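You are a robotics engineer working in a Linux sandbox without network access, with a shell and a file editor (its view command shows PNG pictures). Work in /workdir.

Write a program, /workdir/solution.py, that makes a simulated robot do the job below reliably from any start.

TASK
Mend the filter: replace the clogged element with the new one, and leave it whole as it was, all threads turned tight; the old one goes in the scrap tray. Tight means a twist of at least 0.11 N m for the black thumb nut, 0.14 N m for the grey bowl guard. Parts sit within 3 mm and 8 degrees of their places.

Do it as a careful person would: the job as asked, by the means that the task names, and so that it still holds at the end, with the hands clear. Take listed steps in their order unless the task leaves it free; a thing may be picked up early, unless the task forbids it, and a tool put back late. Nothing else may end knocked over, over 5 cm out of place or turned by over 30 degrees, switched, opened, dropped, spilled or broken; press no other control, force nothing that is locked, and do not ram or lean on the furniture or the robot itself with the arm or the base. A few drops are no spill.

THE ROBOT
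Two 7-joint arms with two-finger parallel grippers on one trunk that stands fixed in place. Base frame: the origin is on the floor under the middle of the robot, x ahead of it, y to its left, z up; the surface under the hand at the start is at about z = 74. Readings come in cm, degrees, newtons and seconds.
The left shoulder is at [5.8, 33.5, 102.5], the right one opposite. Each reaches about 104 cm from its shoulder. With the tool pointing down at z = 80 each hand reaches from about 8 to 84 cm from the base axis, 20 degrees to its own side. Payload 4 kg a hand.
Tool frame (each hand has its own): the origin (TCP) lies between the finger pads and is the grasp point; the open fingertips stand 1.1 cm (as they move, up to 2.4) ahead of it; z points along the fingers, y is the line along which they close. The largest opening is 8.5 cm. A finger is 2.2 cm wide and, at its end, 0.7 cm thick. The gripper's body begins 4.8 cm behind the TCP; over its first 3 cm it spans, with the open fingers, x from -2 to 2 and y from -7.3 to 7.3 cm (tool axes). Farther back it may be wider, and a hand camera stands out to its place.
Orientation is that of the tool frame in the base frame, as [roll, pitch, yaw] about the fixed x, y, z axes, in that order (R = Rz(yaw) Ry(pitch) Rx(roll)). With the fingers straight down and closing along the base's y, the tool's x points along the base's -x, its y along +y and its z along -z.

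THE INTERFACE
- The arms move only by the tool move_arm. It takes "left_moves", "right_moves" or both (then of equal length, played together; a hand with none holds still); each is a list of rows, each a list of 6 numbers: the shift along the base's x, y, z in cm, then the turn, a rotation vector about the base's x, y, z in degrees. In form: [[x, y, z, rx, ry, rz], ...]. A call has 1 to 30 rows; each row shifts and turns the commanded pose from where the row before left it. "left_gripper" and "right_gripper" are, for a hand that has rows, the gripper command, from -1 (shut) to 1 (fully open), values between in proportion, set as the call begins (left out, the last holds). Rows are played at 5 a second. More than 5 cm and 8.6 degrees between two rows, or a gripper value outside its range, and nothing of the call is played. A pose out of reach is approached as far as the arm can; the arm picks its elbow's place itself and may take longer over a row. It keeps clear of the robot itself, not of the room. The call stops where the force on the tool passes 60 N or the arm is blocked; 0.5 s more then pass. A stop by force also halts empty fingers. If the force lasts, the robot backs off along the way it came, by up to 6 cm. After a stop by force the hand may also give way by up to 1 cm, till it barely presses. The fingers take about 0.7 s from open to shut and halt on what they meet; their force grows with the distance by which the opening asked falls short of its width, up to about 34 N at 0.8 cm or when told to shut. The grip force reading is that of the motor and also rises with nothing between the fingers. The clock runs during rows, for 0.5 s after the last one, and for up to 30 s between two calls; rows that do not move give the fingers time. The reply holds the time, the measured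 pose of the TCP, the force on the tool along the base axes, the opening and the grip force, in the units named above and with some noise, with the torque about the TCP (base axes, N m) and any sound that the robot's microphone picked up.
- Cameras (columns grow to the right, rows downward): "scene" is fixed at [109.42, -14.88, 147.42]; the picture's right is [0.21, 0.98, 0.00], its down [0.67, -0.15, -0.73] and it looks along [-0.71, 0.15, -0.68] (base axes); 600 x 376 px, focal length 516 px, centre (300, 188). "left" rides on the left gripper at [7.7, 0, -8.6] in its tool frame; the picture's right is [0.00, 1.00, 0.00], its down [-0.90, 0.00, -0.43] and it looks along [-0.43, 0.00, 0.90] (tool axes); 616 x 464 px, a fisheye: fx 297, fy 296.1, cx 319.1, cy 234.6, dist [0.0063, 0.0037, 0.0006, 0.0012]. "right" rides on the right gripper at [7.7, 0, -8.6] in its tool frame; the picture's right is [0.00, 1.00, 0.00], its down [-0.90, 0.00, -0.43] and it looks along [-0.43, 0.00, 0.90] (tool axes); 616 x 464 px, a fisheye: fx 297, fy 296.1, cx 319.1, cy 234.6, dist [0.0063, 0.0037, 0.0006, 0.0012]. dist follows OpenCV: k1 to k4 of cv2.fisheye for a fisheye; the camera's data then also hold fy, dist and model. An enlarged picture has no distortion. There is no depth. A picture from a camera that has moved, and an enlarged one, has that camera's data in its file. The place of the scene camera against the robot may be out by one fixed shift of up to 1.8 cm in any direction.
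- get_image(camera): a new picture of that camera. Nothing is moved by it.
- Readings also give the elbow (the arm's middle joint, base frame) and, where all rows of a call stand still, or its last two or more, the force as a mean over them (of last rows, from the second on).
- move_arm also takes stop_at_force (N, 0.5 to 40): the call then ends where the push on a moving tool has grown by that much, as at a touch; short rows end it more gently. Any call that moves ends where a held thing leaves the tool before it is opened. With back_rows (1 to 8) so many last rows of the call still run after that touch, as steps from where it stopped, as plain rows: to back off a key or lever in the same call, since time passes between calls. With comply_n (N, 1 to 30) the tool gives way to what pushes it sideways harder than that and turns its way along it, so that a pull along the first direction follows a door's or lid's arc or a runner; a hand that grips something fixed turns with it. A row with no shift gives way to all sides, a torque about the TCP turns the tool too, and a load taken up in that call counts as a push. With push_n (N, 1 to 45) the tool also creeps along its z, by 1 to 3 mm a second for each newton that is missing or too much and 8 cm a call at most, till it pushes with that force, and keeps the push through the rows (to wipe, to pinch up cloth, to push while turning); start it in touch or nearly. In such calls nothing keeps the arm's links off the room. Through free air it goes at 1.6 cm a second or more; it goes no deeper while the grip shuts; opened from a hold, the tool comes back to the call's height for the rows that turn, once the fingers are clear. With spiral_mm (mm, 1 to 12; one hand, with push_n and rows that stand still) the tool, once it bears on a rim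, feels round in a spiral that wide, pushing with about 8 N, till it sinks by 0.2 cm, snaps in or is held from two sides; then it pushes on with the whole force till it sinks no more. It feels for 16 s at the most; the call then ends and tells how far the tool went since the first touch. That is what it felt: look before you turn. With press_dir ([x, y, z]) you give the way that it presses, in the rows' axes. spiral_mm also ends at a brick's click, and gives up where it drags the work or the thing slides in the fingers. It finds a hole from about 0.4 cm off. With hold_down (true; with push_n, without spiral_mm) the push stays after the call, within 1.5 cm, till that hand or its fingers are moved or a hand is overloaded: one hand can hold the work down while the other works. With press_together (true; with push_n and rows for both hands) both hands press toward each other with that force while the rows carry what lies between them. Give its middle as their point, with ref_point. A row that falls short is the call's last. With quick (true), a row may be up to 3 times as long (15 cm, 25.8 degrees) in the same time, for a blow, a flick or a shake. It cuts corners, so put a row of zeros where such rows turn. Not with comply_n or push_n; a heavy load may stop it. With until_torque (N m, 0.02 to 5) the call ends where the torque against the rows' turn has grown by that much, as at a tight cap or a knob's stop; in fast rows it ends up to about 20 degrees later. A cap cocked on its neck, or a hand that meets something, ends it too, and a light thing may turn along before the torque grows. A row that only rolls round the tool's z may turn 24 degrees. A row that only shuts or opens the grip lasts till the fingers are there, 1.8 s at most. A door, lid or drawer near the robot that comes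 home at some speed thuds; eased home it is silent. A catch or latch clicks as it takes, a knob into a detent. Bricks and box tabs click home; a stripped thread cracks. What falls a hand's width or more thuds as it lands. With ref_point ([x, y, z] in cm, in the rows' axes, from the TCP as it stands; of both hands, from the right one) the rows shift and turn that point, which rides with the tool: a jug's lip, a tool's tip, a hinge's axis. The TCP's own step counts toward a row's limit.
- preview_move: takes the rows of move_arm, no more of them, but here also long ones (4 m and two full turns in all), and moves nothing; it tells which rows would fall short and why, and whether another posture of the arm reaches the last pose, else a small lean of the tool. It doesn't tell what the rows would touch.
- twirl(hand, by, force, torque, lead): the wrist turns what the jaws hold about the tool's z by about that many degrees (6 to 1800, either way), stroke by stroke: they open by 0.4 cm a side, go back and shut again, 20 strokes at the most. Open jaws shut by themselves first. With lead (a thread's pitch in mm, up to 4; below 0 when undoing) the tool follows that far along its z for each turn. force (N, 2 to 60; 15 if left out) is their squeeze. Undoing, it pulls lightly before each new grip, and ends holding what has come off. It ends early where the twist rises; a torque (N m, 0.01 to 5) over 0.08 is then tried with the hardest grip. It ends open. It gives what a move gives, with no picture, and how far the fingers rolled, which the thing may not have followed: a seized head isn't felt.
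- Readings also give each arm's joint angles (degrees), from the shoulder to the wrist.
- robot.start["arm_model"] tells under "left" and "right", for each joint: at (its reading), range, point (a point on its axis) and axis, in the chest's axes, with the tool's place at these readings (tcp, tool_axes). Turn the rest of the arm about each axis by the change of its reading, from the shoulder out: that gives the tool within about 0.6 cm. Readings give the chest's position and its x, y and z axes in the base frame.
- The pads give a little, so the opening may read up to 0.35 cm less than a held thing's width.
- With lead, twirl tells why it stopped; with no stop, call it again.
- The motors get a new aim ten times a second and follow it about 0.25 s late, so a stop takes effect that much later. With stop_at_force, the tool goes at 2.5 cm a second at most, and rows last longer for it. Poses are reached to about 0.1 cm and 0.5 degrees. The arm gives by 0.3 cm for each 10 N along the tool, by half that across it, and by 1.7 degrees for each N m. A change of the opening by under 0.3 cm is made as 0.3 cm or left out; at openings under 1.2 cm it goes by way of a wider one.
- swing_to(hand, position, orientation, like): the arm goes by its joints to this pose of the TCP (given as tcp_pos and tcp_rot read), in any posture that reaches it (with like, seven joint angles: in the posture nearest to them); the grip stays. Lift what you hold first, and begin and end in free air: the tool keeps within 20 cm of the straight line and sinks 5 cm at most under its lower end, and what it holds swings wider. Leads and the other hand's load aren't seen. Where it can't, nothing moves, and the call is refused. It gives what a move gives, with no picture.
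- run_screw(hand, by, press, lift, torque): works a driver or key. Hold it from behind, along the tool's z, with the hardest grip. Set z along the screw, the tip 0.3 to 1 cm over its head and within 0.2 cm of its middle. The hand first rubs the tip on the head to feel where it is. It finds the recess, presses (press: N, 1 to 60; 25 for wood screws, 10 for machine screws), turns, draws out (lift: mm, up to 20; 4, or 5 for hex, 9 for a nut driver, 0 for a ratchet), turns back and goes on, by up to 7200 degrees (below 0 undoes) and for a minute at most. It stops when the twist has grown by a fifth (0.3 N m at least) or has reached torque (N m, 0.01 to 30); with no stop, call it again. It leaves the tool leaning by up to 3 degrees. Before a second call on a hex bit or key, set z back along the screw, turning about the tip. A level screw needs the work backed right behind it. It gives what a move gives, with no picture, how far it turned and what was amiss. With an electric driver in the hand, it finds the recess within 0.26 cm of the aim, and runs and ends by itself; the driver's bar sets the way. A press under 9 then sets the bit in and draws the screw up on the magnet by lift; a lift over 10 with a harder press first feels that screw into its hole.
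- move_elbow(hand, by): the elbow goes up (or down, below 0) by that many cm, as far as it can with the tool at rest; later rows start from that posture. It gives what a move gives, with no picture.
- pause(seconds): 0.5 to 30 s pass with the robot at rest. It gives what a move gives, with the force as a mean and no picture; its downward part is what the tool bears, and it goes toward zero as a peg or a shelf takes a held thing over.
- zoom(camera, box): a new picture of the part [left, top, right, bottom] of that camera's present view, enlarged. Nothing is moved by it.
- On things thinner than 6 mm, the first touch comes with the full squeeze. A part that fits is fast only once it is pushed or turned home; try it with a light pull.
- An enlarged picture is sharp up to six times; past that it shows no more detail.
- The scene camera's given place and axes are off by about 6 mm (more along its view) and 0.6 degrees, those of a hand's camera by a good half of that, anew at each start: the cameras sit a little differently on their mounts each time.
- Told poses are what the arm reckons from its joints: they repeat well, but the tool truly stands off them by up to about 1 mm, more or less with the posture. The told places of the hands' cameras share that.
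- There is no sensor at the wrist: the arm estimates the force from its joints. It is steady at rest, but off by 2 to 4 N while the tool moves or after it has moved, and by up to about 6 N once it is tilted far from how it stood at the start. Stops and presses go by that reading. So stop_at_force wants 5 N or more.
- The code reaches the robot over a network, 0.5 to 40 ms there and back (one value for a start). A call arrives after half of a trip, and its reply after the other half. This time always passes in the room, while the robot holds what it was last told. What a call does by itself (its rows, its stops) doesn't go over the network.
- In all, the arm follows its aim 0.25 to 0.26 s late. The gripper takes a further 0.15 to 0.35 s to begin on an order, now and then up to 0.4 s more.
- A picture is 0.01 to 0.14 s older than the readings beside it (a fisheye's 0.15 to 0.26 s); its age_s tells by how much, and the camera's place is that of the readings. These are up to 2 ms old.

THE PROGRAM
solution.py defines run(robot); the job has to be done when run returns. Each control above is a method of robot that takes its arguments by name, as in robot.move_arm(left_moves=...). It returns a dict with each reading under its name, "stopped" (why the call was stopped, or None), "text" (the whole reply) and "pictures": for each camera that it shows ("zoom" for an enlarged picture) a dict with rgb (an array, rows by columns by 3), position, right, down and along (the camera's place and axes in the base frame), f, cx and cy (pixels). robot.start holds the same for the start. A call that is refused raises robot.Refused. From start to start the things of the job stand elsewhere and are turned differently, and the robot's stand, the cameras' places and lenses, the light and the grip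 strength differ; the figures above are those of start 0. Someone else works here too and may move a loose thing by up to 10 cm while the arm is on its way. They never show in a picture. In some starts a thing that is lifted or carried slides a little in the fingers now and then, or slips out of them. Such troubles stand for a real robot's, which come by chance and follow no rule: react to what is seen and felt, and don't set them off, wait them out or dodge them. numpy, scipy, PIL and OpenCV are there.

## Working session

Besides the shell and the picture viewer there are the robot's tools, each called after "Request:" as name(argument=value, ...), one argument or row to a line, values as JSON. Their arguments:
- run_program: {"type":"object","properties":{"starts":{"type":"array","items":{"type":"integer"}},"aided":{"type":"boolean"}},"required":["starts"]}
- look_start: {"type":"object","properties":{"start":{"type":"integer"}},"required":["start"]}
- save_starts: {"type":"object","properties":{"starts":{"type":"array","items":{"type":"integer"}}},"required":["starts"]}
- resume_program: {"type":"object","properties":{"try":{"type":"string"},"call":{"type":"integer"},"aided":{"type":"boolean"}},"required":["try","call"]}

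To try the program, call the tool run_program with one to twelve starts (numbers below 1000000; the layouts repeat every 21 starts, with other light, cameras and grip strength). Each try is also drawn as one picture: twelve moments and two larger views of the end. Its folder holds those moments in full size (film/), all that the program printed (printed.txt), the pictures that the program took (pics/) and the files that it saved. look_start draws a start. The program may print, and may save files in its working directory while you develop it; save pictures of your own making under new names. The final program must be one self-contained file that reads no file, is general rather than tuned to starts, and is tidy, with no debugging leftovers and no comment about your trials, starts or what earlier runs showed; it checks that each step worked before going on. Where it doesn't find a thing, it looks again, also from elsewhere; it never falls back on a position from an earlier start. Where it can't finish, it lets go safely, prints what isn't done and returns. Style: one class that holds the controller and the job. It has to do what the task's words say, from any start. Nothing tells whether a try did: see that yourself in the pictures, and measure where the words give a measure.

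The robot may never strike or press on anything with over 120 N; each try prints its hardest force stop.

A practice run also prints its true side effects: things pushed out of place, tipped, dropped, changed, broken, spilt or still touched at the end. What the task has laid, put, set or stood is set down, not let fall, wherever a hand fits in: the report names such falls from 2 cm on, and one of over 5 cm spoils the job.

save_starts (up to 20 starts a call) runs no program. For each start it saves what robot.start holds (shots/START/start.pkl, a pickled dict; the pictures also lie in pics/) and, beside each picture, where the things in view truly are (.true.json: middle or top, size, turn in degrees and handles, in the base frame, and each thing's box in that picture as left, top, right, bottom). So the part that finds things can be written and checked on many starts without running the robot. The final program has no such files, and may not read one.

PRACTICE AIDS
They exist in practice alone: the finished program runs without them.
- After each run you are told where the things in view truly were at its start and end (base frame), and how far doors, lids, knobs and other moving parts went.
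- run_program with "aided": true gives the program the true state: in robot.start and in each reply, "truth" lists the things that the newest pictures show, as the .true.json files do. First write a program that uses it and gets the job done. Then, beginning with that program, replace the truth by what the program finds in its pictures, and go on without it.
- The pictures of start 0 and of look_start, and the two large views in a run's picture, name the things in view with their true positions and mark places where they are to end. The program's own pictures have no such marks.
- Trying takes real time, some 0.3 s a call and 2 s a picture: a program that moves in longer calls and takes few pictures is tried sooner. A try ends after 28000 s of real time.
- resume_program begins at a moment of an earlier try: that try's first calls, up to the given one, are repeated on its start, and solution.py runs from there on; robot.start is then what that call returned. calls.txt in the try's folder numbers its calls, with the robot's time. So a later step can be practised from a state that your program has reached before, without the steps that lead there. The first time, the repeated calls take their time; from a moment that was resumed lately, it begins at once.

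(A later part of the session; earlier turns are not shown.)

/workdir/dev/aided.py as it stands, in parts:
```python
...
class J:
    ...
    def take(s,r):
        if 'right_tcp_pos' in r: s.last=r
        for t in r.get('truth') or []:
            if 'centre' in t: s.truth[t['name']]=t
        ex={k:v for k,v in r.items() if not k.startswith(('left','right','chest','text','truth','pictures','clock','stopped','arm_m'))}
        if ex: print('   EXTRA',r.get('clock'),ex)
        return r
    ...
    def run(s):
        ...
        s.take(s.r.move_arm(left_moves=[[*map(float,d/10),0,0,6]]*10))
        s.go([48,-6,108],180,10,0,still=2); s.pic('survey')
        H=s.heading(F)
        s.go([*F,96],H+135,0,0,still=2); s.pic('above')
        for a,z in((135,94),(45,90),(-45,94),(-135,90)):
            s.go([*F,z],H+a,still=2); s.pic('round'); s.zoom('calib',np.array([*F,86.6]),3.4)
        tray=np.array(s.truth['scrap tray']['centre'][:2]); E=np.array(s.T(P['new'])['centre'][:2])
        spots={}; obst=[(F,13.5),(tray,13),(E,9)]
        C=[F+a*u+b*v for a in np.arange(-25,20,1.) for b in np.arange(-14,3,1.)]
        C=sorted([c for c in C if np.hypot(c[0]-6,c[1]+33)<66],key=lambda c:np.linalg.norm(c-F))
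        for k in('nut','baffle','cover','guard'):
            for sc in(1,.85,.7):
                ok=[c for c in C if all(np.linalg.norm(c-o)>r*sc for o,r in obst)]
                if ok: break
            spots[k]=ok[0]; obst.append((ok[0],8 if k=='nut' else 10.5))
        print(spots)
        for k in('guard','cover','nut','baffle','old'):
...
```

View /workdir/runs/017_start0/film.png

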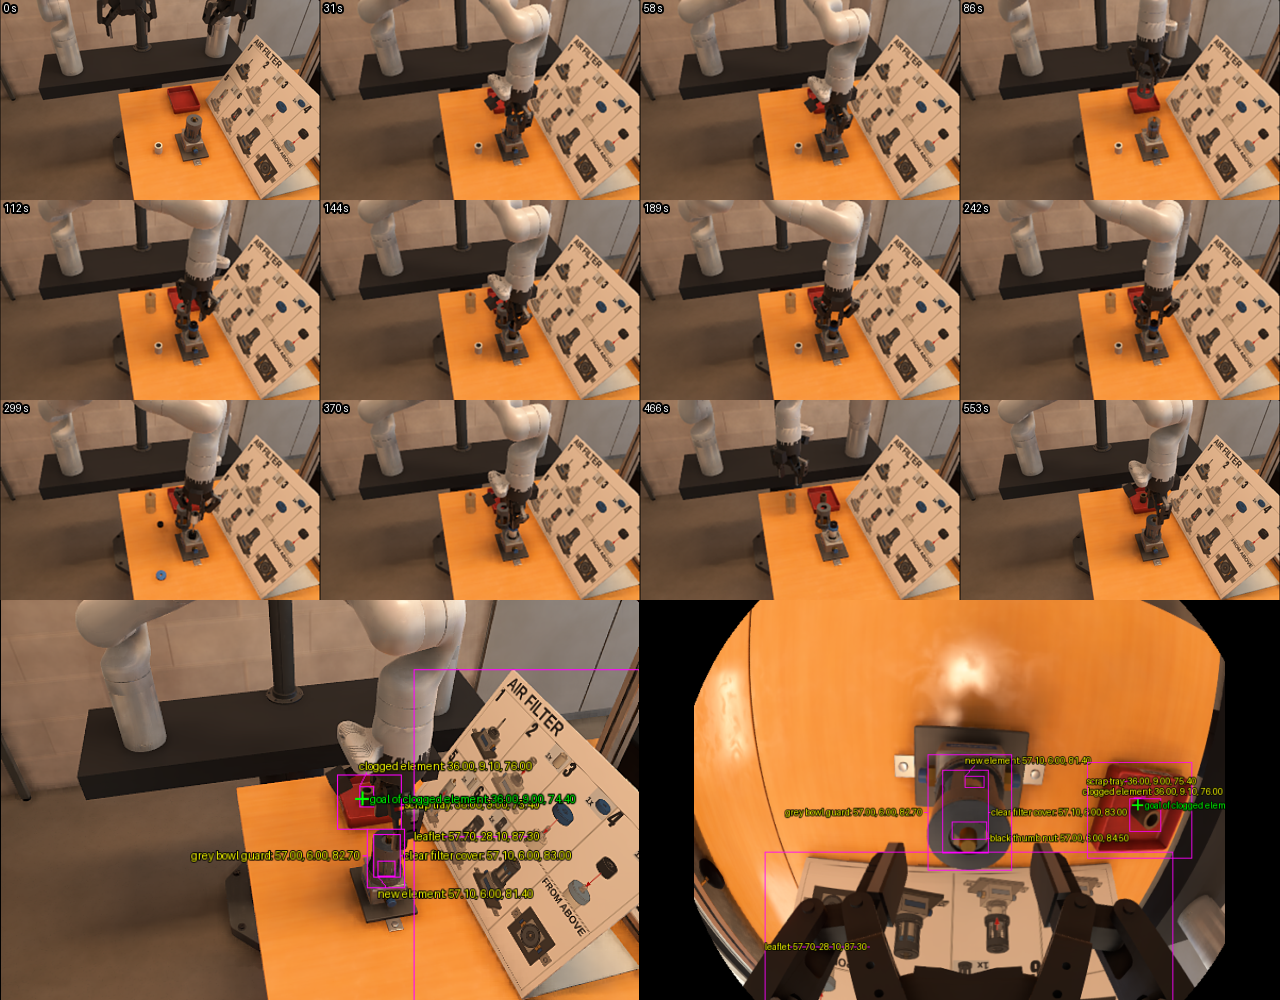

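```bash
cd /workdir; python3 - <<'E'
s=open('dev/aided.py').read()
s=s.replace("'arm_m'))}","'arm_m','taken')) and 'times;' not in k}")
s=s.replace("for b in np.arange(-14,3,1.)]","for b in np.arange(-14,3,1.) if (b<-9 or abs(a)>13) and np.linalg.norm(F+a*u+b*v-tray)>11.5]")
open('dev/aided.py','w').write(s)
E
cp dev/aided.py solution.py
```

```text
(no output)
```

Request:
run_program(
  starts=[1,2,3,5,6,8,9,10,11,13,17,19],
  aided=true,
)

```text
start 1: the program ran to its end; ended at 553 s after 354 calls; force stops 0; side effects: none; picture: runs/018_start1/film.png
truly, at the start (base frame, cm): new element middle [76.7, -11.7, 75.6], turned 25.0 degrees; blue baffle middle [62.2, -4.3, 83.4], turned -45.0 degrees; clear filter cover middle [62.2, -4.3, 83.0], turned -45.0 degrees; grey bowl guard middle [62.2, -4.3, 82.7], turned -45.0 degrees; clogged element middle [62.2, -4.3, 81.4], turned -45.0 degrees; scrap tray top [49.5, 12.7, 74.4], turned -45.0 degrees; scrap tray middle [49.5, 12.7, 75.4], turned -45.0 degrees; leaflet middle [75.0, 14.5, 87.3], turned -42.0 degrees
truly, at the end (base frame, cm): new element middle [62.2, -4.3, 81.4], turned 24.0 degrees; blue baffle middle [62.2, -4.2, 83.4], turned -21.0 degrees; clear filter cover middle [62.2, -4.3, 83.0], turned -24.0 degrees; black thumb nut middle [62.2, -4.3, 84.5], turned 164.0 degrees; grey bowl guard middle [62.2, -4.3, 83.1], turned -55.0 degrees; clogged element middle [49.5, 12.8, 76.0], turned -27.0 degrees; scrap tray top [49.5, 12.7, 74.4], turned -45.0 degrees; leaflet middle [75.0, 14.5, 87.3], turned -42.0 degrees; scrap tray middle [49.5, 12.7, 75.4], turned -45.0 degrees
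t 325.7 [62.21, -4.27, 85.51] yaw 142 F [-1.3, 0.1, 2.4] Tz -0.08 w 3.0 22.9 j7 89.5 el [43.69, -29.31, 120.81] stopped in row 7 (right hand): the force on the tool changed by as muc
   {'name': 'blue baffle', 'centre': [62.2, -4.2, 83.4], 'size': [3.1, 3.1, 0.9], 'yaw': -21.0, 'tilt': 0, 'foot_top_z': [83.0, 83.9]}
got black thumb nut t 336.8 [60.23, -17.8, 76.57] yaw 106 F [-1.1, -1.3, 0.4] Tz -0.06 w 2.25 23.4 j7 55.7 el [42.69, -39.51, 122.1] 
  held black thumb nut gripped t 336.8 off [-0.02  0.06  0.02] tilt 0 w 2.25
  held black thumb nut over filter t 340.3 off [-0.02 -0.01 -0.01] tilt 0 w 2.25
in black thumb nut err -0.02 t 343.9 [62.23, -4.3, 87.05] yaw 142 F [-0.2, -0.5, 2.2] Tz -0.01 w 2.25 22.7 j7 89.8 el [43.3, -29.11, 121.59] stopped in row 4 (right hand): the force on the tool changed by as muc
tight t 458.6 [62.18, -4.35, 86.42] yaw -97 F [-1.1, -0.6, 5.0] Tz 0.23 w 2.28 22.6 j7 -97.4 el [31.02, -5.2, 121.78] 
   {'name': 'black thumb nut', 'centre': [62.2, -4.3, 84.5], 'size': [2.3, 2.3, 1.2], 'yaw': 164.0, 'tilt': 0, 'foot_top_z': [83.9, 85.1]}
got clear filter cover t 475.7 [69.25, -17.08, 80.55] yaw 104 F [-1.4, -1.2, 2.0] Tz 0.0 w 3.99 23.1 j7 100.9 el [40.12, -19.31, 122.92] 
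  held clear filter cover gripped t 475.7 off [ 0.06  0.07 -0.05] tilt 0 w 3.99
  held clear filter cover over filter t 479.4 off [ 0.    0.06 -0.05] tilt 0 w 3.99
in clear filter cover err -0.01 t 485.7 [62.19, -4.35, 85.14] yaw 142 F [0.4, -1.3, 2.7] Tz -0.12 w 3.99 22.9 j7 122.9 el [34.5, -14.51, 127.3] stopped in row 17 (right hand): the force on the tool changed by as mu
   {'name': 'clear filter cover', 'centre': [62.2, -4.3, 83.0], 'size': [4.0, 4.0, 8.8], 'yaw': -20.0, 'tilt': 0, 'foot_top_z': [78.6, 87.4]}
got grey bowl guard t 497.9 [46.73, -0.06, 80.81] yaw 129 F [-1.5, -0.3, 1.7] Tz -0.02 w 4.77 22.8 j7 102.7 el [25.9, -11.19, 132.48] 
  held grey bowl guard gripped t 497.9 off [-0.08  0.03  0.01] tilt 0 w 4.77
  held grey bowl guard over filter t 501.6 off [ 0.04  0.03 -0.  ] tilt 0 w 4.77
in grey bowl guard err 4.86 t 506.1 [62.31, -4.2, 90.87] yaw 142 F [-0.5, -0.9, 2.8] Tz -0.12 w 4.77 22.5 j7 122.1 el [33.7, -15.3, 128.71] stopped in row 12 (right hand): the force on the tool changed by as mu
tight t 550.0 [62.26, -4.28, 90.34] yaw -97 F [0.1, -0.8, 0.6] Tz -0.06 w 0.0 18.1 j7 -100.8 el [30.89, -7.0, 124.3] 
   {'name': 'grey bowl guard', 'centre': [62.2, -4.3, 83.1], 'size': [5.6, 5.6, 7.8], 'yaw': -55.0, 'tilt': 0, 'foot_top_z': [79.2, 87.0]}

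start 2: the program ran to its end; ended at 537 s after 344 calls; force stops 0; side effects: none; picture: runs/018_start2/film.png
truly, at the start (base frame, cm): new element middle [56.9, 3.4, 75.6], turned 85.0 degrees; clear filter cover middle [57.0, -4.0, 83.0], turned 0.0 degrees; grey bowl guard middle [57.0, -4.0, 82.7], turned 0.0 degrees; clogged element middle [57.0, -4.0, 81.4], turned 0.0 degrees; scrap tray top [36.0, -1.0, 74.4], turned 0.0 degrees; leaflet middle [50.5, 19.6, 87.3], turned 3.0 degrees; scrap tray middle [36.0, -1.0, 75.4], turned 0.0 degrees; black transformer middle [54.7, 50.1, 85.6], turned 90.0 degrees
truly, at the end (base frame, cm): new element middle [57.1, -4.0, 81.4], turned 138.0 degrees; clear filter cover middle [57.0, -4.0, 83.0], turned 24.0 degrees; black thumb nut middle [57.0, -4.0, 84.5], turned -172.0 degrees; grey bowl guard middle [57.0, -4.0, 82.7], turned -132.0 degrees; clogged element middle [35.9, -1.0, 76.0], turned 17.0 degrees; scrap tray top [36.0, -1.0, 74.4], turned 0.0 degrees; leaflet middle [50.5, 19.6, 87.3], turned 3.0 degrees; scrap tray middle [36.0, -1.0, 75.4], turned 0.0 degrees
le err 0.00 t 315.5 [57.06, -3.97, 85.52] yaw 145 F [-0.9, -1.2, 1.8] Tz 0.1 w 3.07 40.9 j7 87.7 el [41.11, -29.39, 125.51] stopped in row 7 (right hand): the force on the tool changed by as muc
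   {'name': 'blue baffle', 'centre': [57.0, -4.0, 83.4], 'size': [3.1, 3.1, 0.9], 'yaw': 25.0, 'tilt': 0, 'foot_top_z': [83.0, 83.9]}
got black thumb nut t 326.7 [49.05, -15.01, 76.55] yaw 113 F [1.7, 1.1, 0.6] Tz -0.05 w 2.26 40.7 j7 52.1 el [38.3, -34.89, 129.39] 
  held black thumb nut gripped t 326.7 off [-0.01  0.05  0.  ] tilt 0 w 2.26
  held black thumb nut over filter t 330.0 off [-0.05 -0.01  0.  ] tilt 0 w 2.26
in black thumb nut err 0.01 t 332.3 [57.0, -3.95, 87.06] yaw 145 F [0.8, -1.2, 0.3] Tz 0.12 w 2.18 40.6 j7 88.4 el [40.52, -29.49, 126.4] stopped in row 4 (right hand): the force on the tool changed by as muc
tight t 442.2 [56.99, -4.06, 86.47] yaw -94 F [2.0, -1.4, 2.1] Tz 0.1 w 2.26 40.4 j7 -92.0 el [26.19, -3.19, 124.19] 
   {'name': 'black thumb nut', 'centre': [57.0, -4.0, 84.5], 'size': [2.3, 2.3, 1.2], 'yaw': -172.0, 'tilt': 0, 'foot_top_z': [83.9, 85.1]}
got clear filter cover t 460.2 [40.97, -14.1, 80.71] yaw 118 F [1.4, -0.5, -0.6] Tz -0.05 w 3.96 40.6 j7 104.0 el [24.4, -19.51, 137.8] 
  held clear filter cover gripped t 460.2 off [-0.03  0.02  0.11] tilt 0 w 3.96
  held clear filter cover over filter t 464.1 off [-0.05 -0.04  0.1 ] tilt 0 w 3.96
in clear filter cover err 0.01 t 468.5 [57.01, -4.0, 85.32] yaw 145 F [2.0, -0.1, 0.2] Tz 0.11 w 3.96 40.2 j7 121.1 el [31.79, -15.71, 130.92] stopped in row 17 (right hand): the force on the tool changed by as mu
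   {'name': 'clear filter cover', 'centre': [57.0, -4.0, 83.0], 'size': [4.0, 4.0, 8.8], 'yaw': 24.0, 'tilt': 0, 'foot_top_z': [78.6, 87.4]}
got grey bowl guard t 480.0 [70.13, -17.07, 80.82] yaw 104 F [0.3, -0.8, 0.3] Tz -0.05 w 4.77 40.7 j7 98.1 el [40.81, -20.8, 122.78] 
  held grey bowl guard gripped t 480.0 off [-0.03 -0.05  0.02] tilt 0 w 4.77
  held grey bowl guard over filter t 484.0 off [ 0.02 -0.01  0.01] tilt 0 w 4.77
in grey bowl guard err 0.00 t 491.1 [56.99, -3.96, 86.02] yaw 145 F [1.8, 0.6, 1.2] Tz 0.12 w 4.77 41.0 j7 120.9 el [31.51, -15.9, 131.2] stopped in row 20 (right hand): the force on the tool changed by as mu
tight t 534.6 [56.98, -3.98, 85.57] yaw -94 F [1.7, 0.4, 1.6] Tz 0.37 w 4.77 40.4 j7 -91.7 el [26.61, -3.7, 124.6] 
   {'name': 'grey bowl guard', 'centre': [57.0, -4.0, 82.7], 'size': [5.6, 5.6, 7.8], 'yaw': -132.0, 'tilt': 0, 'foot_top_z': [78.8, 86.6]}

start 3: the program ran to its end; ended at 556 s after 343 calls; force stops 0; side effects: none; picture: runs/018_start3/film.png
truly, at the start (base frame, cm): new element middle [57.4, -10.5, 75.6], turned -70.0 degrees; clear filter cover middle [62.2, 2.8, 83.0], turned -45.0 degrees; grey bowl guard middle [62.2, 2.8, 82.7], turned -45.0 degrees; clogged element middle [62.2, 2.8, 81.4], turned -45.0 degrees; scrap tray top [49.5, 19.8, 74.4], turned -45.0 degrees; scrap tray middle [49.5, 19.8, 75.4], turned -45.0 degrees; leaflet middle [79.8, 17.6, 87.3], turned -39.0 degrees
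truly, at the end (base frame, cm): new element middle [62.2, 2.8, 81.4], turned -36.0 degrees; blue baffle middle [62.2, 2.8, 83.4], turned -18.0 degrees; clear filter cover middle [62.2, 2.9, 83.0], turned -20.0 degrees; black thumb nut middle [62.2, 2.8, 84.5], turned -90.0 degrees; grey bowl guard middle [62.2, 2.8, 82.7], turned -178.0 degrees; clogged element middle [49.5, 19.9, 76.0], turned -26.0 degrees; scrap tray top [49.5, 19.8, 74.4], turned -45.0 degrees; leaflet middle [79.8, 17.6, 87.3], turned -39.0 degrees; scrap tray middle [49.5, 19.8, 75.4], turned -45.0 degrees
 baffle err 0.00 t 314.9 [62.25, 2.8, 85.48] yaw 147 F [-0.5, -2.3, 1.7] Tz 0.12 w 2.99 33.7 j7 99.8 el [41.8, -20.69, 120.8] stopped in row 7 (right hand): the force on the tool changed by as muc
   {'name': 'blue baffle', 'centre': [62.2, 2.8, 83.4], 'size': [3.1, 3.1, 0.9], 'yaw': -18.0, 'tilt': 0, 'foot_top_z': [83.0, 83.9]}
got black thumb nut t 324.9 [50.19, -3.58, 76.56] yaw 124 F [-0.1, -0.8, -0.5] Tz 0.3 w 2.19 33.9 j7 61.2 el [39.21, -25.51, 127.21] 
  held black thumb nut gripped t 324.9 off [-0.02 -0.01  0.01] tilt 0 w 2.19
  held black thumb nut over filter t 328.4 off [ 0.07  0.   -0.01] tilt 0 w 2.19
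in black thumb nut err -0.02 t 331.4 [62.22, 2.82, 87.04] yaw 147 F [0.1, -0.1, -2.0] Tz 0.04 w 2.19 34.5 j7 99.9 el [41.31, -20.62, 121.7] stopped in row 4 (right hand): the force on the tool changed by as muc
tight t 453.2 [62.21, 2.75, 86.43] yaw -92 F [-1.2, -2.5, 2.6] Tz 0.17 w 2.28 33.9 j7 -104.9 el [31.8, -4.89, 120.32] 
   {'name': 'black thumb nut', 'centre': [62.2, 2.8, 84.5], 'size': [2.3, 2.3, 1.2], 'yaw': -90.0, 'tilt': 0, 'foot_top_z': [83.9, 85.1]}
got clear filter cover t 471.2 [46.7, 4.26, 80.56] yaw 132 F [-0.6, -2.3, 0.3] Tz 0.17 w 3.93 33.5 j7 95.9 el [27.4, -10.8, 131.19] 
  held clear filter cover gripped t 471.2 off [ 0.02 -0.11 -0.04] tilt 0 w 3.93
  held clear filter cover over filter t 474.9 off [ 0.07 -0.04 -0.06] tilt 0 w 3.93
in clear filter cover err -0.03 t 479.2 [62.23, 2.89, 85.13] yaw 147 F [0.9, -2.3, 0.1] Tz 0.29 w 3.93 33.6 j7 117.5 el [36.19, -13.0, 123.9] stopped in row 17 (right hand): the force on the tool changed by as mu
   {'name': 'clear filter cover', 'centre': [62.2, 2.9, 83.0], 'size': [4.0, 4.0, 8.8], 'yaw': -20.0, 'tilt': 0, 'foot_top_z': [78.6, 87.4]}
got grey bowl guard t 492.6 [38.94, 11.97, 80.84] yaw 144 F [-0.5, -2.0, -1.1] Tz 0.12 w 4.76 33.6 j7 94.5 el [23.42, -7.5, 131.12] 
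  held grey bowl guard gripped t 492.6 off [ 0.04 -0.01  0.04] tilt 0 w 4.76
  held grey bowl guard over filter t 496.9 off [ 0.03 -0.   -0.01] tilt 0 w 4.76
in grey bowl guard err -0.01 t 504.2 [62.29, 2.82, 86.03] yaw 147 F [-0.3, -1.0, 1.6] Tz 0.0 w 4.76 33.8 j7 117.8 el [36.11, -13.19, 124.2] stopped in row 20 (right hand): the force on the tool changed by as mu
tight t 552.5 [62.22, 3.01, 85.56] yaw -92 F [2.5, 1.5, 0.9] Tz 0.69 w 4.76 33.7 j7 -104.1 el [31.89, -4.6, 119.71] 
   {'name': 'grey bowl guard', 'centre': [62.2, 2.8, 82.7], 'size': [5.6, 5.6, 7.8], 'yaw': -178.0, 'tilt': 0, 'foot_top_z': [78.8, 86.6]}

start 5: the program ran to its end; ended at 594 s after 363 calls; force stops 0; side effects: none; picture: runs/018_start5/film.png
truly, at the start (base frame, cm): new element middle [65.5, -23.0, 75.6], turned -77.0 degrees; clear filter cover middle [65.8, -7.8, 83.0], turned -45.0 degrees; grey bowl guard middle [65.8, -7.8, 82.7], turned -45.0 degrees; clogged element middle [65.8, -7.8, 81.4], turned -45.0 degrees; scrap tray top [53.0, 9.2, 74.4], turned -45.0 degrees; scrap tray middle [53.0, 9.2, 75.4], turned -45.0 degrees
truly, at the end (base frame, cm): new element middle [65.7, -7.8, 81.4], turned -39.0 degrees; blue baffle middle [65.8, -7.8, 83.4], turned -12.0 degrees; clear filter cover middle [65.8, -7.8, 83.0], turned -17.0 degrees; black thumb nut middle [65.8, -7.8, 84.5], turned 160.0 degrees; grey bowl guard middle [65.8, -7.8, 82.7], turned -60.0 degrees; clogged element middle [53.0, 9.3, 76.0], turned -26.0 degrees; scrap tray top [53.0, 9.2, 74.4], turned -45.0 degrees; leaflet middle [82.1, 9.6, 87.3], turned -42.0 degrees; scrap tray middle [53.0, 9.2, 75.4], turned -45.0 degrees
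err 1.53 t 356.9 [65.82, -7.84, 87.0] yaw 138 F [-1.3, -2.0, 0.6] Tz 0.01 w 3.1 25.7 j7 96.1 el [43.08, -29.29, 122.12] stopped in row 5 (right hand): the force on the tool changed by as muc
   {'name': 'blue baffle', 'centre': [65.8, -7.8, 83.4], 'size': [3.1, 3.1, 0.9], 'yaw': -12.0, 'tilt': 0, 'foot_top_z': [83.0, 83.9]}
got black thumb nut t 368.2 [53.89, -14.11, 76.57] yaw 112 F [-0.9, -1.6, -1.0] Tz -0.06 w 2.23 26.0 j7 56.6 el [40.21, -34.43, 127.01] 
  held black thumb nut gripped t 368.2 off [0.11 0.06 0.02] tilt 0 w 2.23
  held black thumb nut over filter t 371.9 off [ 0.04  0.11 -0.01] tilt 0 w 2.23
in black thumb nut err 0.20 t 375.5 [65.9, -7.76, 87.27] yaw 138 F [-0.3, -0.2, 1.0] Tz 0.02 w 2.23 25.5 j7 96.0 el [42.9, -29.01, 122.4] stopped in row 4 (right hand): the force on the tool changed by as muc
tight t 496.0 [65.8, -7.63, 86.56] yaw -101 F [1.9, 0.5, -0.3] Tz 0.15 w 2.23 25.8 j7 -100.4 el [34.39, -8.1, 121.09] 
   {'name': 'black thumb nut', 'centre': [65.8, -7.8, 84.5], 'size': [2.3, 2.3, 1.2], 'yaw': 160.0, 'tilt': 0, 'foot_top_z': [83.9, 85.1]}
got clear filter cover t 514.0 [42.53, 1.35, 80.54] yaw 133 F [0.3, -0.2, -1.0] Tz -0.08 w 4.0 25.8 j7 96.7 el [25.3, -12.49, 133.8] 
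  held clear filter cover gripped t 514.0 off [ 0.05  0.02 -0.06] tilt 0 w 4.0
  held clear filter cover over filter t 518.4 off [ 0.06  0.05 -0.07] tilt 0 w 4.0
in clear filter cover err -0.01 t 524.0 [65.79, -7.9, 85.13] yaw 138 F [-0.1, -0.1, 1.5] Tz -0.06 w 4.0 25.8 j7 119.1 el [37.66, -18.2, 125.91] stopped in row 17 (right hand): the force on the tool changed by as mu
   {'name': 'clear filter cover', 'centre': [65.8, -7.8, 83.0], 'size': [4.0, 4.0, 8.8], 'yaw': -17.0, 'tilt': 0, 'foot_top_z': [78.6, 87.4]}
got grey bowl guard t 536.6 [58.59, -19.02, 80.83] yaw 105 F [0.4, 0.9, -1.3] Tz -0.05 w 4.75 25.5 j7 100.2 el [34.19, -21.51, 131.5] 
  held grey bowl guard gripped t 536.6 off [0.   0.11 0.03] tilt 0 w 4.75
  held grey bowl guard over filter t 540.1 off [-0.09  0.04  0.02] tilt 0 w 4.75
in grey bowl guard err -0.01 t 547.4 [65.65, -7.81, 86.02] yaw 138 F [-1.1, -1.3, 1.7] Tz 0.05 w 4.75 26.0 j7 118.7 el [37.5, -18.39, 126.2] stopped in row 20 (right hand): the force on the tool changed by as mu
tight t 591.9 [65.81, -7.67, 85.55] yaw -101 F [-1.6, 1.2, -1.6] Tz 0.25 w 4.75 26.3 j7 -101.2 el [34.63, -8.11, 120.8] 
   {'name': 'grey bowl guard', 'centre': [65.8, -7.8, 82.7], 'size': [5.6, 5.6, 7.8], 'yaw': -60.0, 'tilt': 0, 'foot_top_z': [78.8, 86.6]}

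start 6: the program ran to its end; ended at 550 s after 341 calls; force stops 0; side effects: none; picture: runs/018_start6/film.png
truly, at the start (base frame, cm): new element middle [75.6, -6.5, 75.6], turned 138.0 degrees; blue baffle middle [62.2, -4.3, 83.4], turned -45.0 degrees; clear filter cover middle [62.2, -4.3, 83.0], turned -45.0 degrees; grey bowl guard middle [62.2, -4.3, 82.7], turned -45.0 degrees; clogged element middle [62.2, -4.3, 81.4], turned -45.0 degrees; scrap tray top [60.0, -17.3, 74.4], turned 63.0 degrees; scrap tray middle [60.0, -17.3, 75.4], turned 63.0 degrees; leaflet middle [79.8, 8.9, 87.3], turned -45.0 degrees
truly, at the end (base frame, cm): new element middle [62.2, -4.2, 81.4], turned 137.0 degrees; blue baffle middle [62.2, -4.3, 83.4], turned -21.0 degrees; clear filter cover middle [62.3, -4.2, 83.0], turned -32.0 degrees; black thumb nut middle [62.2, -4.3, 84.5], turned 157.0 degrees; grey bowl guard middle [62.2, -4.3, 83.1], turned -58.0 degrees; clogged element middle [60.0, -17.2, 76.0], turned -57.0 degrees; scrap tray top [60.0, -17.3, 74.4], turned 63.0 degrees; scrap tray middle [60.0, -17.3, 75.4], turned 63.0 degrees; leaflet middle [79.8, 8.9, 87.3], turned -45.0 degrees
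blue baffle err 0.00 t 325.5 [62.2, -4.29, 85.48] yaw 142 F [0.6, 1.0, 0.5] Tz 0.1 w 3.0 35.8 j7 90.6 el [43.41, -28.99, 121.41] stopped in row 7 (right hand): the force on the tool changed by as muc
   {'name': 'blue baffle', 'centre': [62.2, -4.3, 83.4], 'size': [3.1, 3.1, 0.9], 'yaw': -21.0, 'tilt': 0, 'foot_top_z': [83.0, 83.9]}
got black thumb nut t 335.2 [48.81, -6.56, 76.52] yaw 122 F [0.7, 0.2, 0.2] Tz -0.03 w 2.2 35.9 j7 49.9 el [41.2, -31.21, 125.51] 
  held black thumb nut gripped t 335.2 off [-0.04 -0.03 -0.03] tilt 0 w 2.2
  held black thumb nut over filter t 338.4 off [-0.02 -0.07 -0.02] tilt 0 w 2.2
in black thumb nut err 0.01 t 340.1 [62.26, -4.24, 87.03] yaw 142 F [0.2, 0.9, 2.4] Tz 0.04 w 2.2 35.4 j7 91.2 el [43.0, -28.61, 122.0] stopped in row 5 (right hand): the force on the tool changed by as muc
tight t 451.2 [62.2, -4.43, 86.4] yaw -97 F [-1.5, -2.3, 2.6] Tz -0.07 w 2.24 35.6 j7 -99.2 el [31.2, -6.1, 122.8] 
   {'name': 'black thumb nut', 'centre': [62.2, -4.3, 84.5], 'size': [2.3, 2.3, 1.2], 'yaw': 157.0, 'tilt': 0, 'foot_top_z': [83.9, 85.1]}
got clear filter cover t 469.9 [42.39, -1.63, 80.61] yaw 131 F [0.7, -0.8, 0.0] Tz -0.12 w 3.95 35.6 j7 94.6 el [25.69, -14.61, 134.79] 
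  held clear filter cover gripped t 469.9 off [ 0.09 -0.05  0.01] tilt 0 w 3.95
  held clear filter cover over filter t 473.8 off [ 0.02 -0.06  0.05] tilt 0 w 3.95
in clear filter cover err 0.00 t 480.4 [62.17, -4.3, 85.21] yaw 142 F [-0.5, -0.2, 0.3] Tz 0.12 w 3.95 34.9 j7 117.3 el [35.71, -17.2, 127.82] stopped in row 17 (right hand): the force on the tool changed by as mu
   {'name': 'clear filter cover', 'centre': [62.2, -4.3, 83.0], 'size': [4.0, 4.0, 8.8], 'yaw': -23.0, 'tilt': 0, 'foot_top_z': [78.6, 87.4]}
got grey bowl guard t 493.4 [42.43, 9.77, 80.82] yaw 140 F [1.0, -0.3, -0.4] Tz -0.12 w 4.77 35.3 j7 92.6 el [25.61, -8.72, 130.7] 
  held grey bowl guard gripped t 493.4 off [-0.08 -0.    0.02] tilt 0 w 4.77
  held grey bowl guard over filter t 497.7 off [-0.04 -0.07  0.13] tilt 0 w 4.77
in grey bowl guard err 4.99 t 501.3 [62.28, -4.19, 91.01] yaw 142 F [-0.3, -0.6, 0.7] Tz 0.02 w 4.77 34.9 j7 116.9 el [35.0, -17.79, 129.0] stopped in row 12 (right hand): the force on the tool changed by as mu
tight t 546.9 [62.15, -4.38, 90.46] yaw -97 F [1.0, -0.8, -0.2] Tz -0.1 w 0.0 26.5 j7 -101.4 el [31.01, -7.1, 124.31] 
   {'name': 'grey bowl guard', 'centre': [62.2, -4.3, 83.1], 'size': [5.6, 5.6, 7.8], 'yaw': -58.0, 'tilt': 0, 'foot_top_z': [79.2, 87.0]}

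start 8: the program ran to its end; ended at 557 s after 342 calls; force stops 0; side effects: none; picture: runs/018_start8/film.png
truly, at the start (base frame, cm): new element middle [76.0, -9.7, 75.6], turned -39.0 degrees; clear filter cover middle [65.8, -7.8, 83.0], turned -45.0 degrees; grey bowl guard middle [65.8, -7.8, 82.7], turned -45.0 degrees; clogged element middle [65.8, -7.8, 81.4], turned -45.0 degrees; scrap tray top [53.0, 9.2, 74.4], turned -45.0 degrees; scrap tray middle [53.0, 9.2, 75.4], turned -45.0 degrees
truly, at the end (base frame, cm): new element middle [65.8, -7.8, 81.4], turned -39.0 degrees; blue baffle middle [65.8, -7.9, 83.4], turned -21.0 degrees; clear filter cover middle [65.7, -7.8, 83.0], turned -33.0 degrees; black thumb nut middle [65.8, -7.8, 84.5], turned 161.0 degrees; grey bowl guard middle [65.8, -7.8, 83.1], turned -58.0 degrees; clogged element middle [53.0, 9.1, 76.0], turned -36.0 degrees; scrap tray top [53.0, 9.2, 74.4], turned -45.0 degrees; leaflet middle [80.6, 12.4, 87.3], turned -44.0 degrees; scrap tray middle [53.0, 9.2, 75.4], turned -45.0 degrees
ffle over filter t 325.7 off [ 0.1  -0.01  0.  ] tilt 0 w 3.04
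in blue baffle err 0.00 t 328.1 [65.82, -7.87, 85.53] yaw 138 F [0.5, 0.4, 0.7] Tz 0.2 w 3.04 26.1 j7 92.7 el [44.2, -30.61, 120.02] stopped in row 8 (right hand): the force on the tool changed by as muc
   {'name': 'blue baffle', 'centre': [65.8, -7.9, 83.4], 'size': [3.1, 3.1, 0.9], 'yaw': -21.0, 'tilt': 0, 'foot_top_z': [83.0, 83.9]}
got black thumb nut t 339.4 [63.87, -21.38, 76.65] yaw 101 F [0.3, 0.1, -0.5] Tz 0.07 w 2.2 25.9 j7 59.8 el [42.99, -40.78, 120.98] 
  held black thumb nut gripped t 339.4 off [ 0.09 -0.05  0.1 ] tilt 0 w 2.2
  held black thumb nut over filter t 342.9 off [0.05 0.02 0.05] tilt 0 w 2.2
in black thumb nut err -0.03 t 346.8 [65.9, -7.87, 87.12] yaw 138 F [0.7, 0.2, 0.3] Tz 0.16 w 2.2 26.1 j7 93.5 el [43.82, -30.32, 120.8] stopped in row 4 (right hand): the force on the tool changed by as muc
tight t 462.8 [65.78, -7.71, 86.49] yaw -101 F [-1.7, -1.7, -0.3] Tz 0.14 w 2.28 26.1 j7 -102.6 el [34.78, -9.11, 121.71] 
   {'name': 'black thumb nut', 'centre': [65.8, -7.8, 84.5], 'size': [2.3, 2.3, 1.2], 'yaw': 161.0, 'tilt': 0, 'foot_top_z': [83.9, 85.1]}
got clear filter cover t 480.3 [50.33, -3.52, 80.59] yaw 124 F [0.7, 0.2, -1.2] Tz 0.11 w 4.0 25.4 j7 94.0 el [30.11, -15.7, 132.31] 
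  held clear filter cover gripped t 480.3 off [ 0.04 -0.01 -0.01] tilt 0 w 4.0
  held clear filter cover over filter t 483.9 off [ 0.07 -0.04 -0.  ] tilt 0 w 4.0
in clear filter cover err -0.01 t 488.6 [65.88, -7.78, 85.18] yaw 138 F [-0.6, -0.4, 4.3] Tz 0.12 w 4.0 25.9 j7 116.3 el [38.18, -19.21, 125.81] 
   {'name': 'clear filter cover', 'centre': [65.8, -7.8, 83.0], 'size': [4.0, 4.0, 8.8], 'yaw': -21.0, 'tilt': 0, 'foot_top_z': [78.6, 87.4]}
got grey bowl guard t 501.7 [71.58, -24.88, 80.84] yaw 97 F [-0.2, 0.7, 0.1] Tz 0.08 w 4.76 25.9 j7 94.5 el [42.2, -26.69, 123.0] 
  held grey bowl guard gripped t 501.7 off [ 0.11 -0.07  0.04] tilt 0 w 4.76
  held grey bowl guard over filter t 505.4 off [0.13 0.01 0.06] tilt 0 w 4.76
in grey bowl guard err 4.84 t 508.4 [65.95, -7.85, 90.88] yaw 138 F [2.1, 0.6, -0.3] Tz 0.12 w 4.76 26.1 j7 116.1 el [37.32, -20.01, 127.49] stopped in row 12 (right hand): the force on the tool changed by as mu
tight t 554.2 [65.78, -7.78, 90.31] yaw -101 F [-0.5, -0.7, -1.5] Tz 0.18 w 0.0 20.8 j7 -102.8 el [34.2, -8.99, 122.41] 
   {'name': 'grey bowl guard', 'centre': [65.8, -7.8, 83.1], 'size': [5.6, 5.6, 7.8], 'yaw': -58.0, 'tilt': 0, 'foot_top_z': [79.2, 87.0]}

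start 9: the program ran to its end; ended at 371 s after 235 calls; force stops 0; side effects: none; picture: runs/018_start9/film.png
truly, at the start (base frame, cm): new element middle [65.4, -7.2, 75.6], turned -145.0 degrees; blue baffle middle [62.0, 1.0, 83.4], turned 0.0 degrees; clear filter cover middle [62.0, 1.0, 83.0], turned 0.0 degrees; grey bowl guard middle [62.0, 1.0, 82.7], turned 0.0 degrees; clogged element middle [62.0, 1.0, 81.4], turned 0.0 degrees; scrap tray top [41.0, 4.0, 74.4], turned 0.0 degrees; leaflet middle [59.1, 21.2, 87.3], turned 0.0 degrees; scrap tray middle [41.0, 4.0, 75.4], turned 0.0 degrees
truly, at the end (base frame, cm): new element middle [64.9, -7.5, 75.6], turned -146.0 degrees; blue baffle middle [46.0, -9.0, 74.4], turned 0.0 degrees; clear filter cover middle [36.8, -6.9, 78.4], turned 12.0 degrees; black thumb nut middle [54.1, -10.2, 74.6], turned -171.0 degrees; grey bowl guard middle [59.9, -11.3, 77.9], turned 69.0 degrees; clogged element middle [41.0, 4.0, 76.0], turned 15.0 degrees; scrap tray top [41.0, 4.0, 74.4], turned 0.0 degrees; leaflet middle [59.1, 21.2, 87.3], turned 0.0 degrees; scrap tray middle [41.0, 4.0, 75.4], turned 0.0 degrees
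ted t 305.8 off [ 0.02  0.03 -0.03] tilt 0 w 2.48
  held clogged element over table t 310.7 off [-0.01  0.01 -0.08] tilt 0 w 2.48
down t 312.8 [41.04, 4.0, 77.75] yaw 137 F [-0.4, 1.3, -0.9] Tz 0.02 w 2.48 27.9 j7 54.5 el [38.01, -21.2, 127.19] stopped in row 7 (right hand): the force on the tool changed by as muc
   EXTRA 328.1 {'stops so far': 1}
   STOP 328.1 stopped in row 1 (right hand): the arm was blocked (hand on something outside); the commanded pose is now the measured one
   EXTRA 328.9 {'stops so far': 1}
   EXTRA 330.6 {'stops so far': 1}
got new element t 330.6 [66.08, -6.57, 79.6] yaw -67 F [5.2, 3.7, 23.9] Tz 0.0 w 0.0 20.2 j7 -91.5 el [39.71, -18.8, 123.3] 
   EXTRA 332.4 {'stops so far': 1}
   EXTRA 333.7 {'stops so far': 1}
   EXTRA 334.8 {'stops so far': 1}
   EXTRA 336.3 {'stops so far': 1}
   EXTRA 338.1 {'stops so far': 1}
   EXTRA 338.8 {'stops so far': 1}
   EXTRA 340.7 {'stops so far': 2}
   STOP 340.7 stopped in row 1 (right hand): the arm was blocked (hand on something outside); the commanded pose is now the measured one
   EXTRA 341.4 {'stops so far': 2}
   EXTRA 342.7 {'stops so far': 2}
got new element t 342.7 [65.86, -6.71, 79.6] yaw -67 F [2.5, 3.2, 25.3] Tz 0.05 w 0.0 22.3 j7 -90.4 el [39.52, -18.49, 123.5] 
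   EXTRA 344.6 {'stops so far': 2}
   EXTRA 345.9 {'stops so far': 2}
   EXTRA 347.0 {'stops so far': 2}
   EXTRA 348.5 {'stops so far': 2}
   EXTRA 350.4 {'stops so far': 2}
   EXTRA 351.1 {'stops so far': 2}
   EXTRA 353.2 {'stops so far': 3}
   STOP 353.2 stopped in row 1 (right hand): the arm was blocked (hand on something outside); the commanded pose is now the measured one
   EXTRA 353.9 {'stops so far': 3}
   EXTRA 355.2 {'stops so far': 3}
got new element t 355.2 [65.87, -6.72, 79.59] yaw -68 F [0.7, 3.3, 27.7] Tz -0.08 w 0.0 16.4 j7 -90.3 el [39.21, -18.2, 123.69] 
   EXTRA 357.1 {'stops so far': 3}
   EXTRA 358.4 {'stops so far': 3}
   EXTRA 359.5 {'stops so far': 3}
   EXTRA 361.0 {'stops so far': 3}
   EXTRA 362.8 {'stops so far': 3}
   EXTRA 363.6 {'stops so far': 3}
   EXTRA 365.4 {'stops so far': 4}
   STOP 365.4 stopped in row 1 (right hand): the arm was blocked (hand on something outside); the commanded pose is now the measured one
   EXTRA 366.1 {'stops so far': 4}
   EXTRA 367.9 {'stops so far': 4}
got new element t 367.9 [65.86, -6.82, 79.6] yaw -68 F [5.3, 5.2, 26.4] Tz 0.03 w 0.0 21.1 j7 -89.5 el [38.99, -17.9, 123.69] 
   EXTRA 369.8 {'stops so far': 4}
   EXTRA 371.1 {'stops so far': 4}
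gave up

start 10: the program ran to its end; ended at 545 s after 351 calls; force stops 0; side effects: none; picture: runs/018_start10/film.png
truly, at the start (base frame, cm): new element middle [61.5, 2.4, 75.6], turned 45.0 degrees; clear filter cover middle [57.0, -4.0, 83.0], turned 0.0 degrees; grey bowl guard middle [57.0, -4.0, 82.7], turned 0.0 degrees; clogged element middle [57.0, -4.0, 81.4], turned 0.0 degrees; scrap tray top [36.0, -1.0, 74.4], turned 0.0 degrees; leaflet middle [54.4, 20.0, 87.3], turned -2.0 degrees; scrap tray middle [36.0, -1.0, 75.4], turned 0.0 degrees; black transformer middle [54.7, 50.1, 85.6], turned 90.0 degrees
truly, at the end (base frame, cm): new element middle [57.0, -3.9, 81.4], turned 134.0 degrees; clear filter cover middle [57.0, -4.0, 83.0], turned 25.0 degrees; black thumb nut middle [57.0, -4.0, 84.5], turned -159.0 degrees; grey bowl guard middle [57.0, -4.0, 82.7], turned -133.0 degrees; clogged element middle [36.0, -1.0, 76.0], turned 17.0 degrees; scrap tray top [36.0, -1.0, 74.4], turned 0.0 degrees; leaflet middle [54.4, 20.0, 87.3], turned -2.0 degrees; scrap tray middle [36.0, -1.0, 75.4], turned 0.0 degrees
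over filter t 319.1 off [ 0.02 -0.03  0.07] tilt 0 w 3.08
in blue baffle err 0.53 t 322.6 [57.07, -3.9, 86.12] yaw 145 F [-0.4, 1.2, -0.5] Tz 0.05 w 3.08 24.8 j7 84.8 el [42.03, -30.68, 124.11] stopped in row 7 (right hand): the force on the tool changed by as muc
   {'name': 'blue baffle', 'centre': [56.9, -4.0, 83.4], 'size': [3.1, 3.1, 0.9], 'yaw': 26.0, 'tilt': 0, 'foot_top_z': [83.0, 83.9]}
got black thumb nut t 334.5 [49.11, -14.95, 76.52] yaw 113 F [-1.5, 1.8, 0.3] Tz -0.07 w 2.24 24.8 j7 47.0 el [39.7, -37.3, 127.4] 
  held black thumb nut gripped t 334.5 off [-0.04 -0.03 -0.03] tilt 0 w 2.24
  held black thumb nut over filter t 337.9 off [ 0.    0.03 -0.  ] tilt 0 w 2.24
in black thumb nut err -0.05 t 341.7 [56.97, -3.97, 86.97] yaw 145 F [0.9, 1.0, 1.1] Tz 0.02 w 2.24 24.8 j7 84.9 el [41.8, -30.71, 124.5] stopped in row 4 (right hand): the force on the tool changed by as muc
tight t 451.0 [56.97, -3.97, 86.38] yaw -94 F [-1.6, -0.2, 1.9] Tz 0.29 w 2.28 24.6 j7 -93.5 el [26.4, -4.1, 125.18] 
   {'name': 'black thumb nut', 'centre': [57.0, -4.0, 84.5], 'size': [2.3, 2.3, 1.2], 'yaw': -159.0, 'tilt': 0, 'foot_top_z': [83.9, 85.1]}
got clear filter cover t 469.2 [40.87, -14.02, 80.63] yaw 119 F [-0.3, 0.6, 0.3] Tz -0.02 w 3.96 24.6 j7 98.5 el [24.9, -20.49, 137.9] 
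  held clear filter cover gripped t 469.2 off [ 0.06 -0.05  0.03] tilt 0 w 3.96
  held clear filter cover over filter t 473.3 off [ 0.06 -0.04  0.06] tilt 0 w 3.96
in clear filter cover err 0.02 t 478.0 [56.98, -4.03, 85.25] yaw 145 F [-1.5, -0.1, 6.4] Tz 0.04 w 3.96 24.6 j7 118.3 el [32.39, -17.01, 131.09] 
   {'name': 'clear filter cover', 'centre': [57.0, -4.0, 83.0], 'size': [4.0, 4.0, 8.8], 'yaw': 25.0, 'tilt': 0, 'foot_top_z': [78.6, 87.4]}
got grey bowl guard t 490.0 [70.02, -16.99, 80.81] yaw 104 F [0.1, 0.8, 0.8] Tz 0.0 w 4.76 24.6 j7 96.0 el [41.09, -21.8, 122.9] 
  held grey bowl guard gripped t 490.0 off [-0.01 -0.02  0.01] tilt 0 w 4.76
  held grey bowl guard over filter t 494.1 off [-0.01 -0.04 -0.02] tilt 0 w 4.76
in grey bowl guard err 0.00 t 501.0 [57.02, -3.99, 86.01] yaw 145 F [0.4, 3.0, -0.9] Tz 0.31 w 4.76 24.5 j7 118.0 el [32.48, -17.31, 131.11] stopped in row 20 (right hand): the force on the tool changed by as mu
tight t 542.0 [57.0, -4.0, 85.57] yaw -94 F [0.7, -0.4, 1.4] Tz 0.34 w 4.76 24.5 j7 -93.5 el [26.91, -4.21, 125.11] 
   {'name': 'grey bowl guard', 'centre': [57.0, -4.0, 82.7], 'size': [5.6, 5.6, 7.8], 'yaw': -133.0, 'tilt': 0, 'foot_top_z': [78.8, 86.6]}

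start 11: the program ran to its end; ended at 554 s after 349 calls; force stops 0; side effects: none; picture: runs/018_start11/film.png
truly, at the start (base frame, cm): new element middle [68.5, -13.3, 75.6], turned -72.0 degrees; clear filter cover middle [62.2, -4.3, 83.0], turned -45.0 degrees; grey bowl guard middle [62.2, -4.3, 82.7], turned -45.0 degrees; clogged element middle [62.2, -4.3, 81.4], turned -45.0 degrees; scrap tray top [49.5, 12.7, 74.4], turned -45.0 degrees; scrap tray middle [49.5, 12.7, 75.4], turned -45.0 degrees; leaflet middle [74.3, 15.5, 87.3], turned -49.0 degrees
truly, at the end (base frame, cm): new element middle [62.2, -4.3, 81.4], turned -74.0 degrees; clear filter cover middle [62.2, -4.2, 83.0], turned -20.0 degrees; black thumb nut middle [62.2, -4.3, 84.5], turned -13.0 degrees; grey bowl guard middle [62.2, -4.3, 82.7], turned -179.0 degrees; clogged element middle [49.5, 12.7, 76.0], turned -26.0 degrees; scrap tray top [49.5, 12.7, 74.4], turned -45.0 degrees; leaflet middle [74.3, 15.5, 87.3], turned -49.0 degrees; scrap tray middle [49.5, 12.7, 75.4], turned -45.0 degrees
blue baffle err 0.04 t 326.9 [62.22, -4.3, 85.53] yaw 142 F [-1.4, 1.3, 0.2] Tz 0.12 w 2.99 42.5 j7 92.4 el [42.79, -28.29, 122.29] stopped in row 7 (right hand): the force on the tool changed by as muc
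   {'name': 'blue baffle', 'centre': [62.2, -4.3, 83.4], 'size': [3.1, 3.1, 0.9], 'yaw': -21.0, 'tilt': 0, 'foot_top_z': [83.0, 83.9]}
got black thumb nut t 338.7 [60.26, -17.85, 76.49] yaw 106 F [-0.1, 0.7, 0.3] Tz 0.11 w 2.23 42.6 j7 60.1 el [42.02, -37.49, 123.91] 
  held black thumb nut gripped t 338.7 off [ 0.16 -0.02 -0.06] tilt 0 w 2.23
  held black thumb nut over filter t 342.0 off [ 0.08 -0.01 -0.01] tilt 0 w 2.23
in black thumb nut err 0.00 t 344.2 [62.3, -4.31, 86.99] yaw 142 F [0.0, 1.8, 1.6] Tz 0.11 w 2.23 43.2 j7 92.8 el [42.4, -27.99, 123.11] stopped in row 4 (right hand): the force on the tool changed by as muc
tight t 456.2 [62.19, -4.4, 86.3] yaw -97 F [1.6, -1.4, 1.4] Tz 0.64 w 2.29 42.1 j7 -97.5 el [31.11, -5.51, 122.1] 
   {'name': 'black thumb nut', 'centre': [62.2, -4.3, 84.5], 'size': [2.3, 2.3, 1.2], 'yaw': -13.0, 'tilt': 0, 'foot_top_z': [83.9, 85.1]}
got clear filter cover t 474.7 [46.69, -0.12, 80.6] yaw 129 F [0.3, 0.6, 0.6] Tz 0.09 w 3.97 42.8 j7 98.0 el [27.19, -12.78, 132.69] 
  held clear filter cover gripped t 474.7 off [0.14 0.01 0.  ] tilt 0 w 3.97
  held clear filter cover over filter t 478.4 off [ 0.07  0.08 -0.01] tilt 0 w 3.97
in clear filter cover err 0.03 t 483.3 [62.28, -4.29, 85.23] yaw 142 F [0.8, 0.8, 1.2] Tz 0.1 w 3.97 42.6 j7 119.3 el [35.39, -16.09, 127.41] stopped in row 17 (right hand): the force on the tool changed by as mu
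   {'name': 'clear filter cover', 'centre': [62.2, -4.2, 83.0], 'size': [4.0, 4.0, 8.8], 'yaw': -20.0, 'tilt': 0, 'foot_top_z': [78.6, 87.4]}
got grey bowl guard t 496.3 [66.52, -22.62, 80.85] yaw 100 F [0.4, 0.3, -0.6] Tz -0.03 w 4.76 42.7 j7 99.7 el [38.9, -23.4, 126.88] 
  held grey bowl guard gripped t 496.3 off [-0.1   0.06  0.05] tilt 0 w 4.76
  held grey bowl guard over filter t 500.2 off [-0.11  0.02  0.06] tilt 0 w 4.76
in grey bowl guard err -0.06 t 507.1 [62.14, -4.22, 85.99] yaw 142 F [0.3, 1.6, 1.2] Tz 0.05 w 4.76 42.5 j7 119.4 el [35.32, -16.3, 127.61] stopped in row 20 (right hand): the force on the tool changed by as mu
tight t 550.9 [62.2, -4.42, 85.61] yaw -97 F [0.4, -1.5, 2.9] Tz 0.4 w 4.76 42.0 j7 -97.6 el [31.2, -5.3, 121.79] 
   {'name': 'grey bowl guard', 'centre': [62.2, -4.3, 82.7], 'size': [5.6, 5.6, 7.8], 'yaw': -179.0, 'tilt': 0, 'foot_top_z': [78.8, 86.6]}

start 13: the program ran to its end; ended at 576 s after 363 calls; force stops 0; side effects: none; picture: runs/018_start13/film.png
truly, at the start (base frame, cm): new element middle [76.4, -21.2, 75.6], turned 169.0 degrees; clear filter cover middle [65.8, -7.8, 83.0], turned -45.0 degrees; grey bowl guard middle [65.8, -7.8, 82.7], turned -45.0 degrees; clogged element middle [65.8, -7.8, 81.4], turned -45.0 degrees; scrap tray top [53.0, 9.2, 74.4], turned -45.0 degrees; scrap tray middle [53.0, 9.2, 75.4], turned -45.0 degrees
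truly, at the end (base frame, cm): new element middle [65.7, -7.7, 81.4], turned 170.0 degrees; clear filter cover middle [65.8, -7.7, 83.0], turned -21.0 degrees; black thumb nut middle [65.8, -7.8, 84.5], turned 154.0 degrees; grey bowl guard middle [65.8, -7.8, 82.7], turned -178.0 degrees; clogged element middle [53.0, 9.3, 76.0], turned -26.0 degrees; scrap tray top [53.0, 9.2, 74.4], turned -45.0 degrees; leaflet middle [81.4, 4.2, 87.3], turned -46.0 degrees; scrap tray middle [53.0, 9.2, 75.4], turned -45.0 degrees
fle over filter t 335.1 off [0.07 0.01 0.  ] tilt 1 w 3.04
in blue baffle err -0.01 t 339.5 [65.78, -7.85, 85.48] yaw 138 F [0.3, -0.7, 0.2] Tz 0.04 w 3.04 35.6 j7 92.6 el [43.9, -30.31, 120.49] stopped in row 7 (right hand): the force on the tool changed by as muc
   {'name': 'blue baffle', 'centre': [65.8, -7.8, 83.4], 'size': [3.1, 3.1, 0.9], 'yaw': -21.0, 'tilt': 0, 'foot_top_z': [83.0, 83.9]}
got black thumb nut t 349.9 [63.69, -21.24, 76.53] yaw 102 F [-0.1, -0.3, -3.0] Tz 0.04 w 2.23 35.9 j7 60.2 el [42.91, -40.4, 121.31] 
  held black thumb nut gripped t 349.9 off [ 0.03  0.02 -0.02] tilt 0 w 2.23
  held black thumb nut over filter t 353.3 off [ 0.02  0.03 -0.05] tilt 0 w 2.23
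in black thumb nut err -0.01 t 357.0 [65.77, -7.83, 87.02] yaw 138 F [1.6, -0.9, -0.8] Tz 0.05 w 2.23 35.8 j7 94.0 el [43.49, -30.0, 121.3] stopped in row 4 (right hand): the force on the tool changed by as muc
tight t 473.0 [65.77, -7.83, 86.39] yaw -101 F [1.1, -1.5, 1.3] Tz 0.21 w 2.21 35.7 j7 -101.4 el [34.69, -8.5, 121.2] 
   {'name': 'black thumb nut', 'centre': [65.8, -7.8, 84.5], 'size': [2.3, 2.3, 1.2], 'yaw': 154.0, 'tilt': 0, 'foot_top_z': [83.9, 85.1]}
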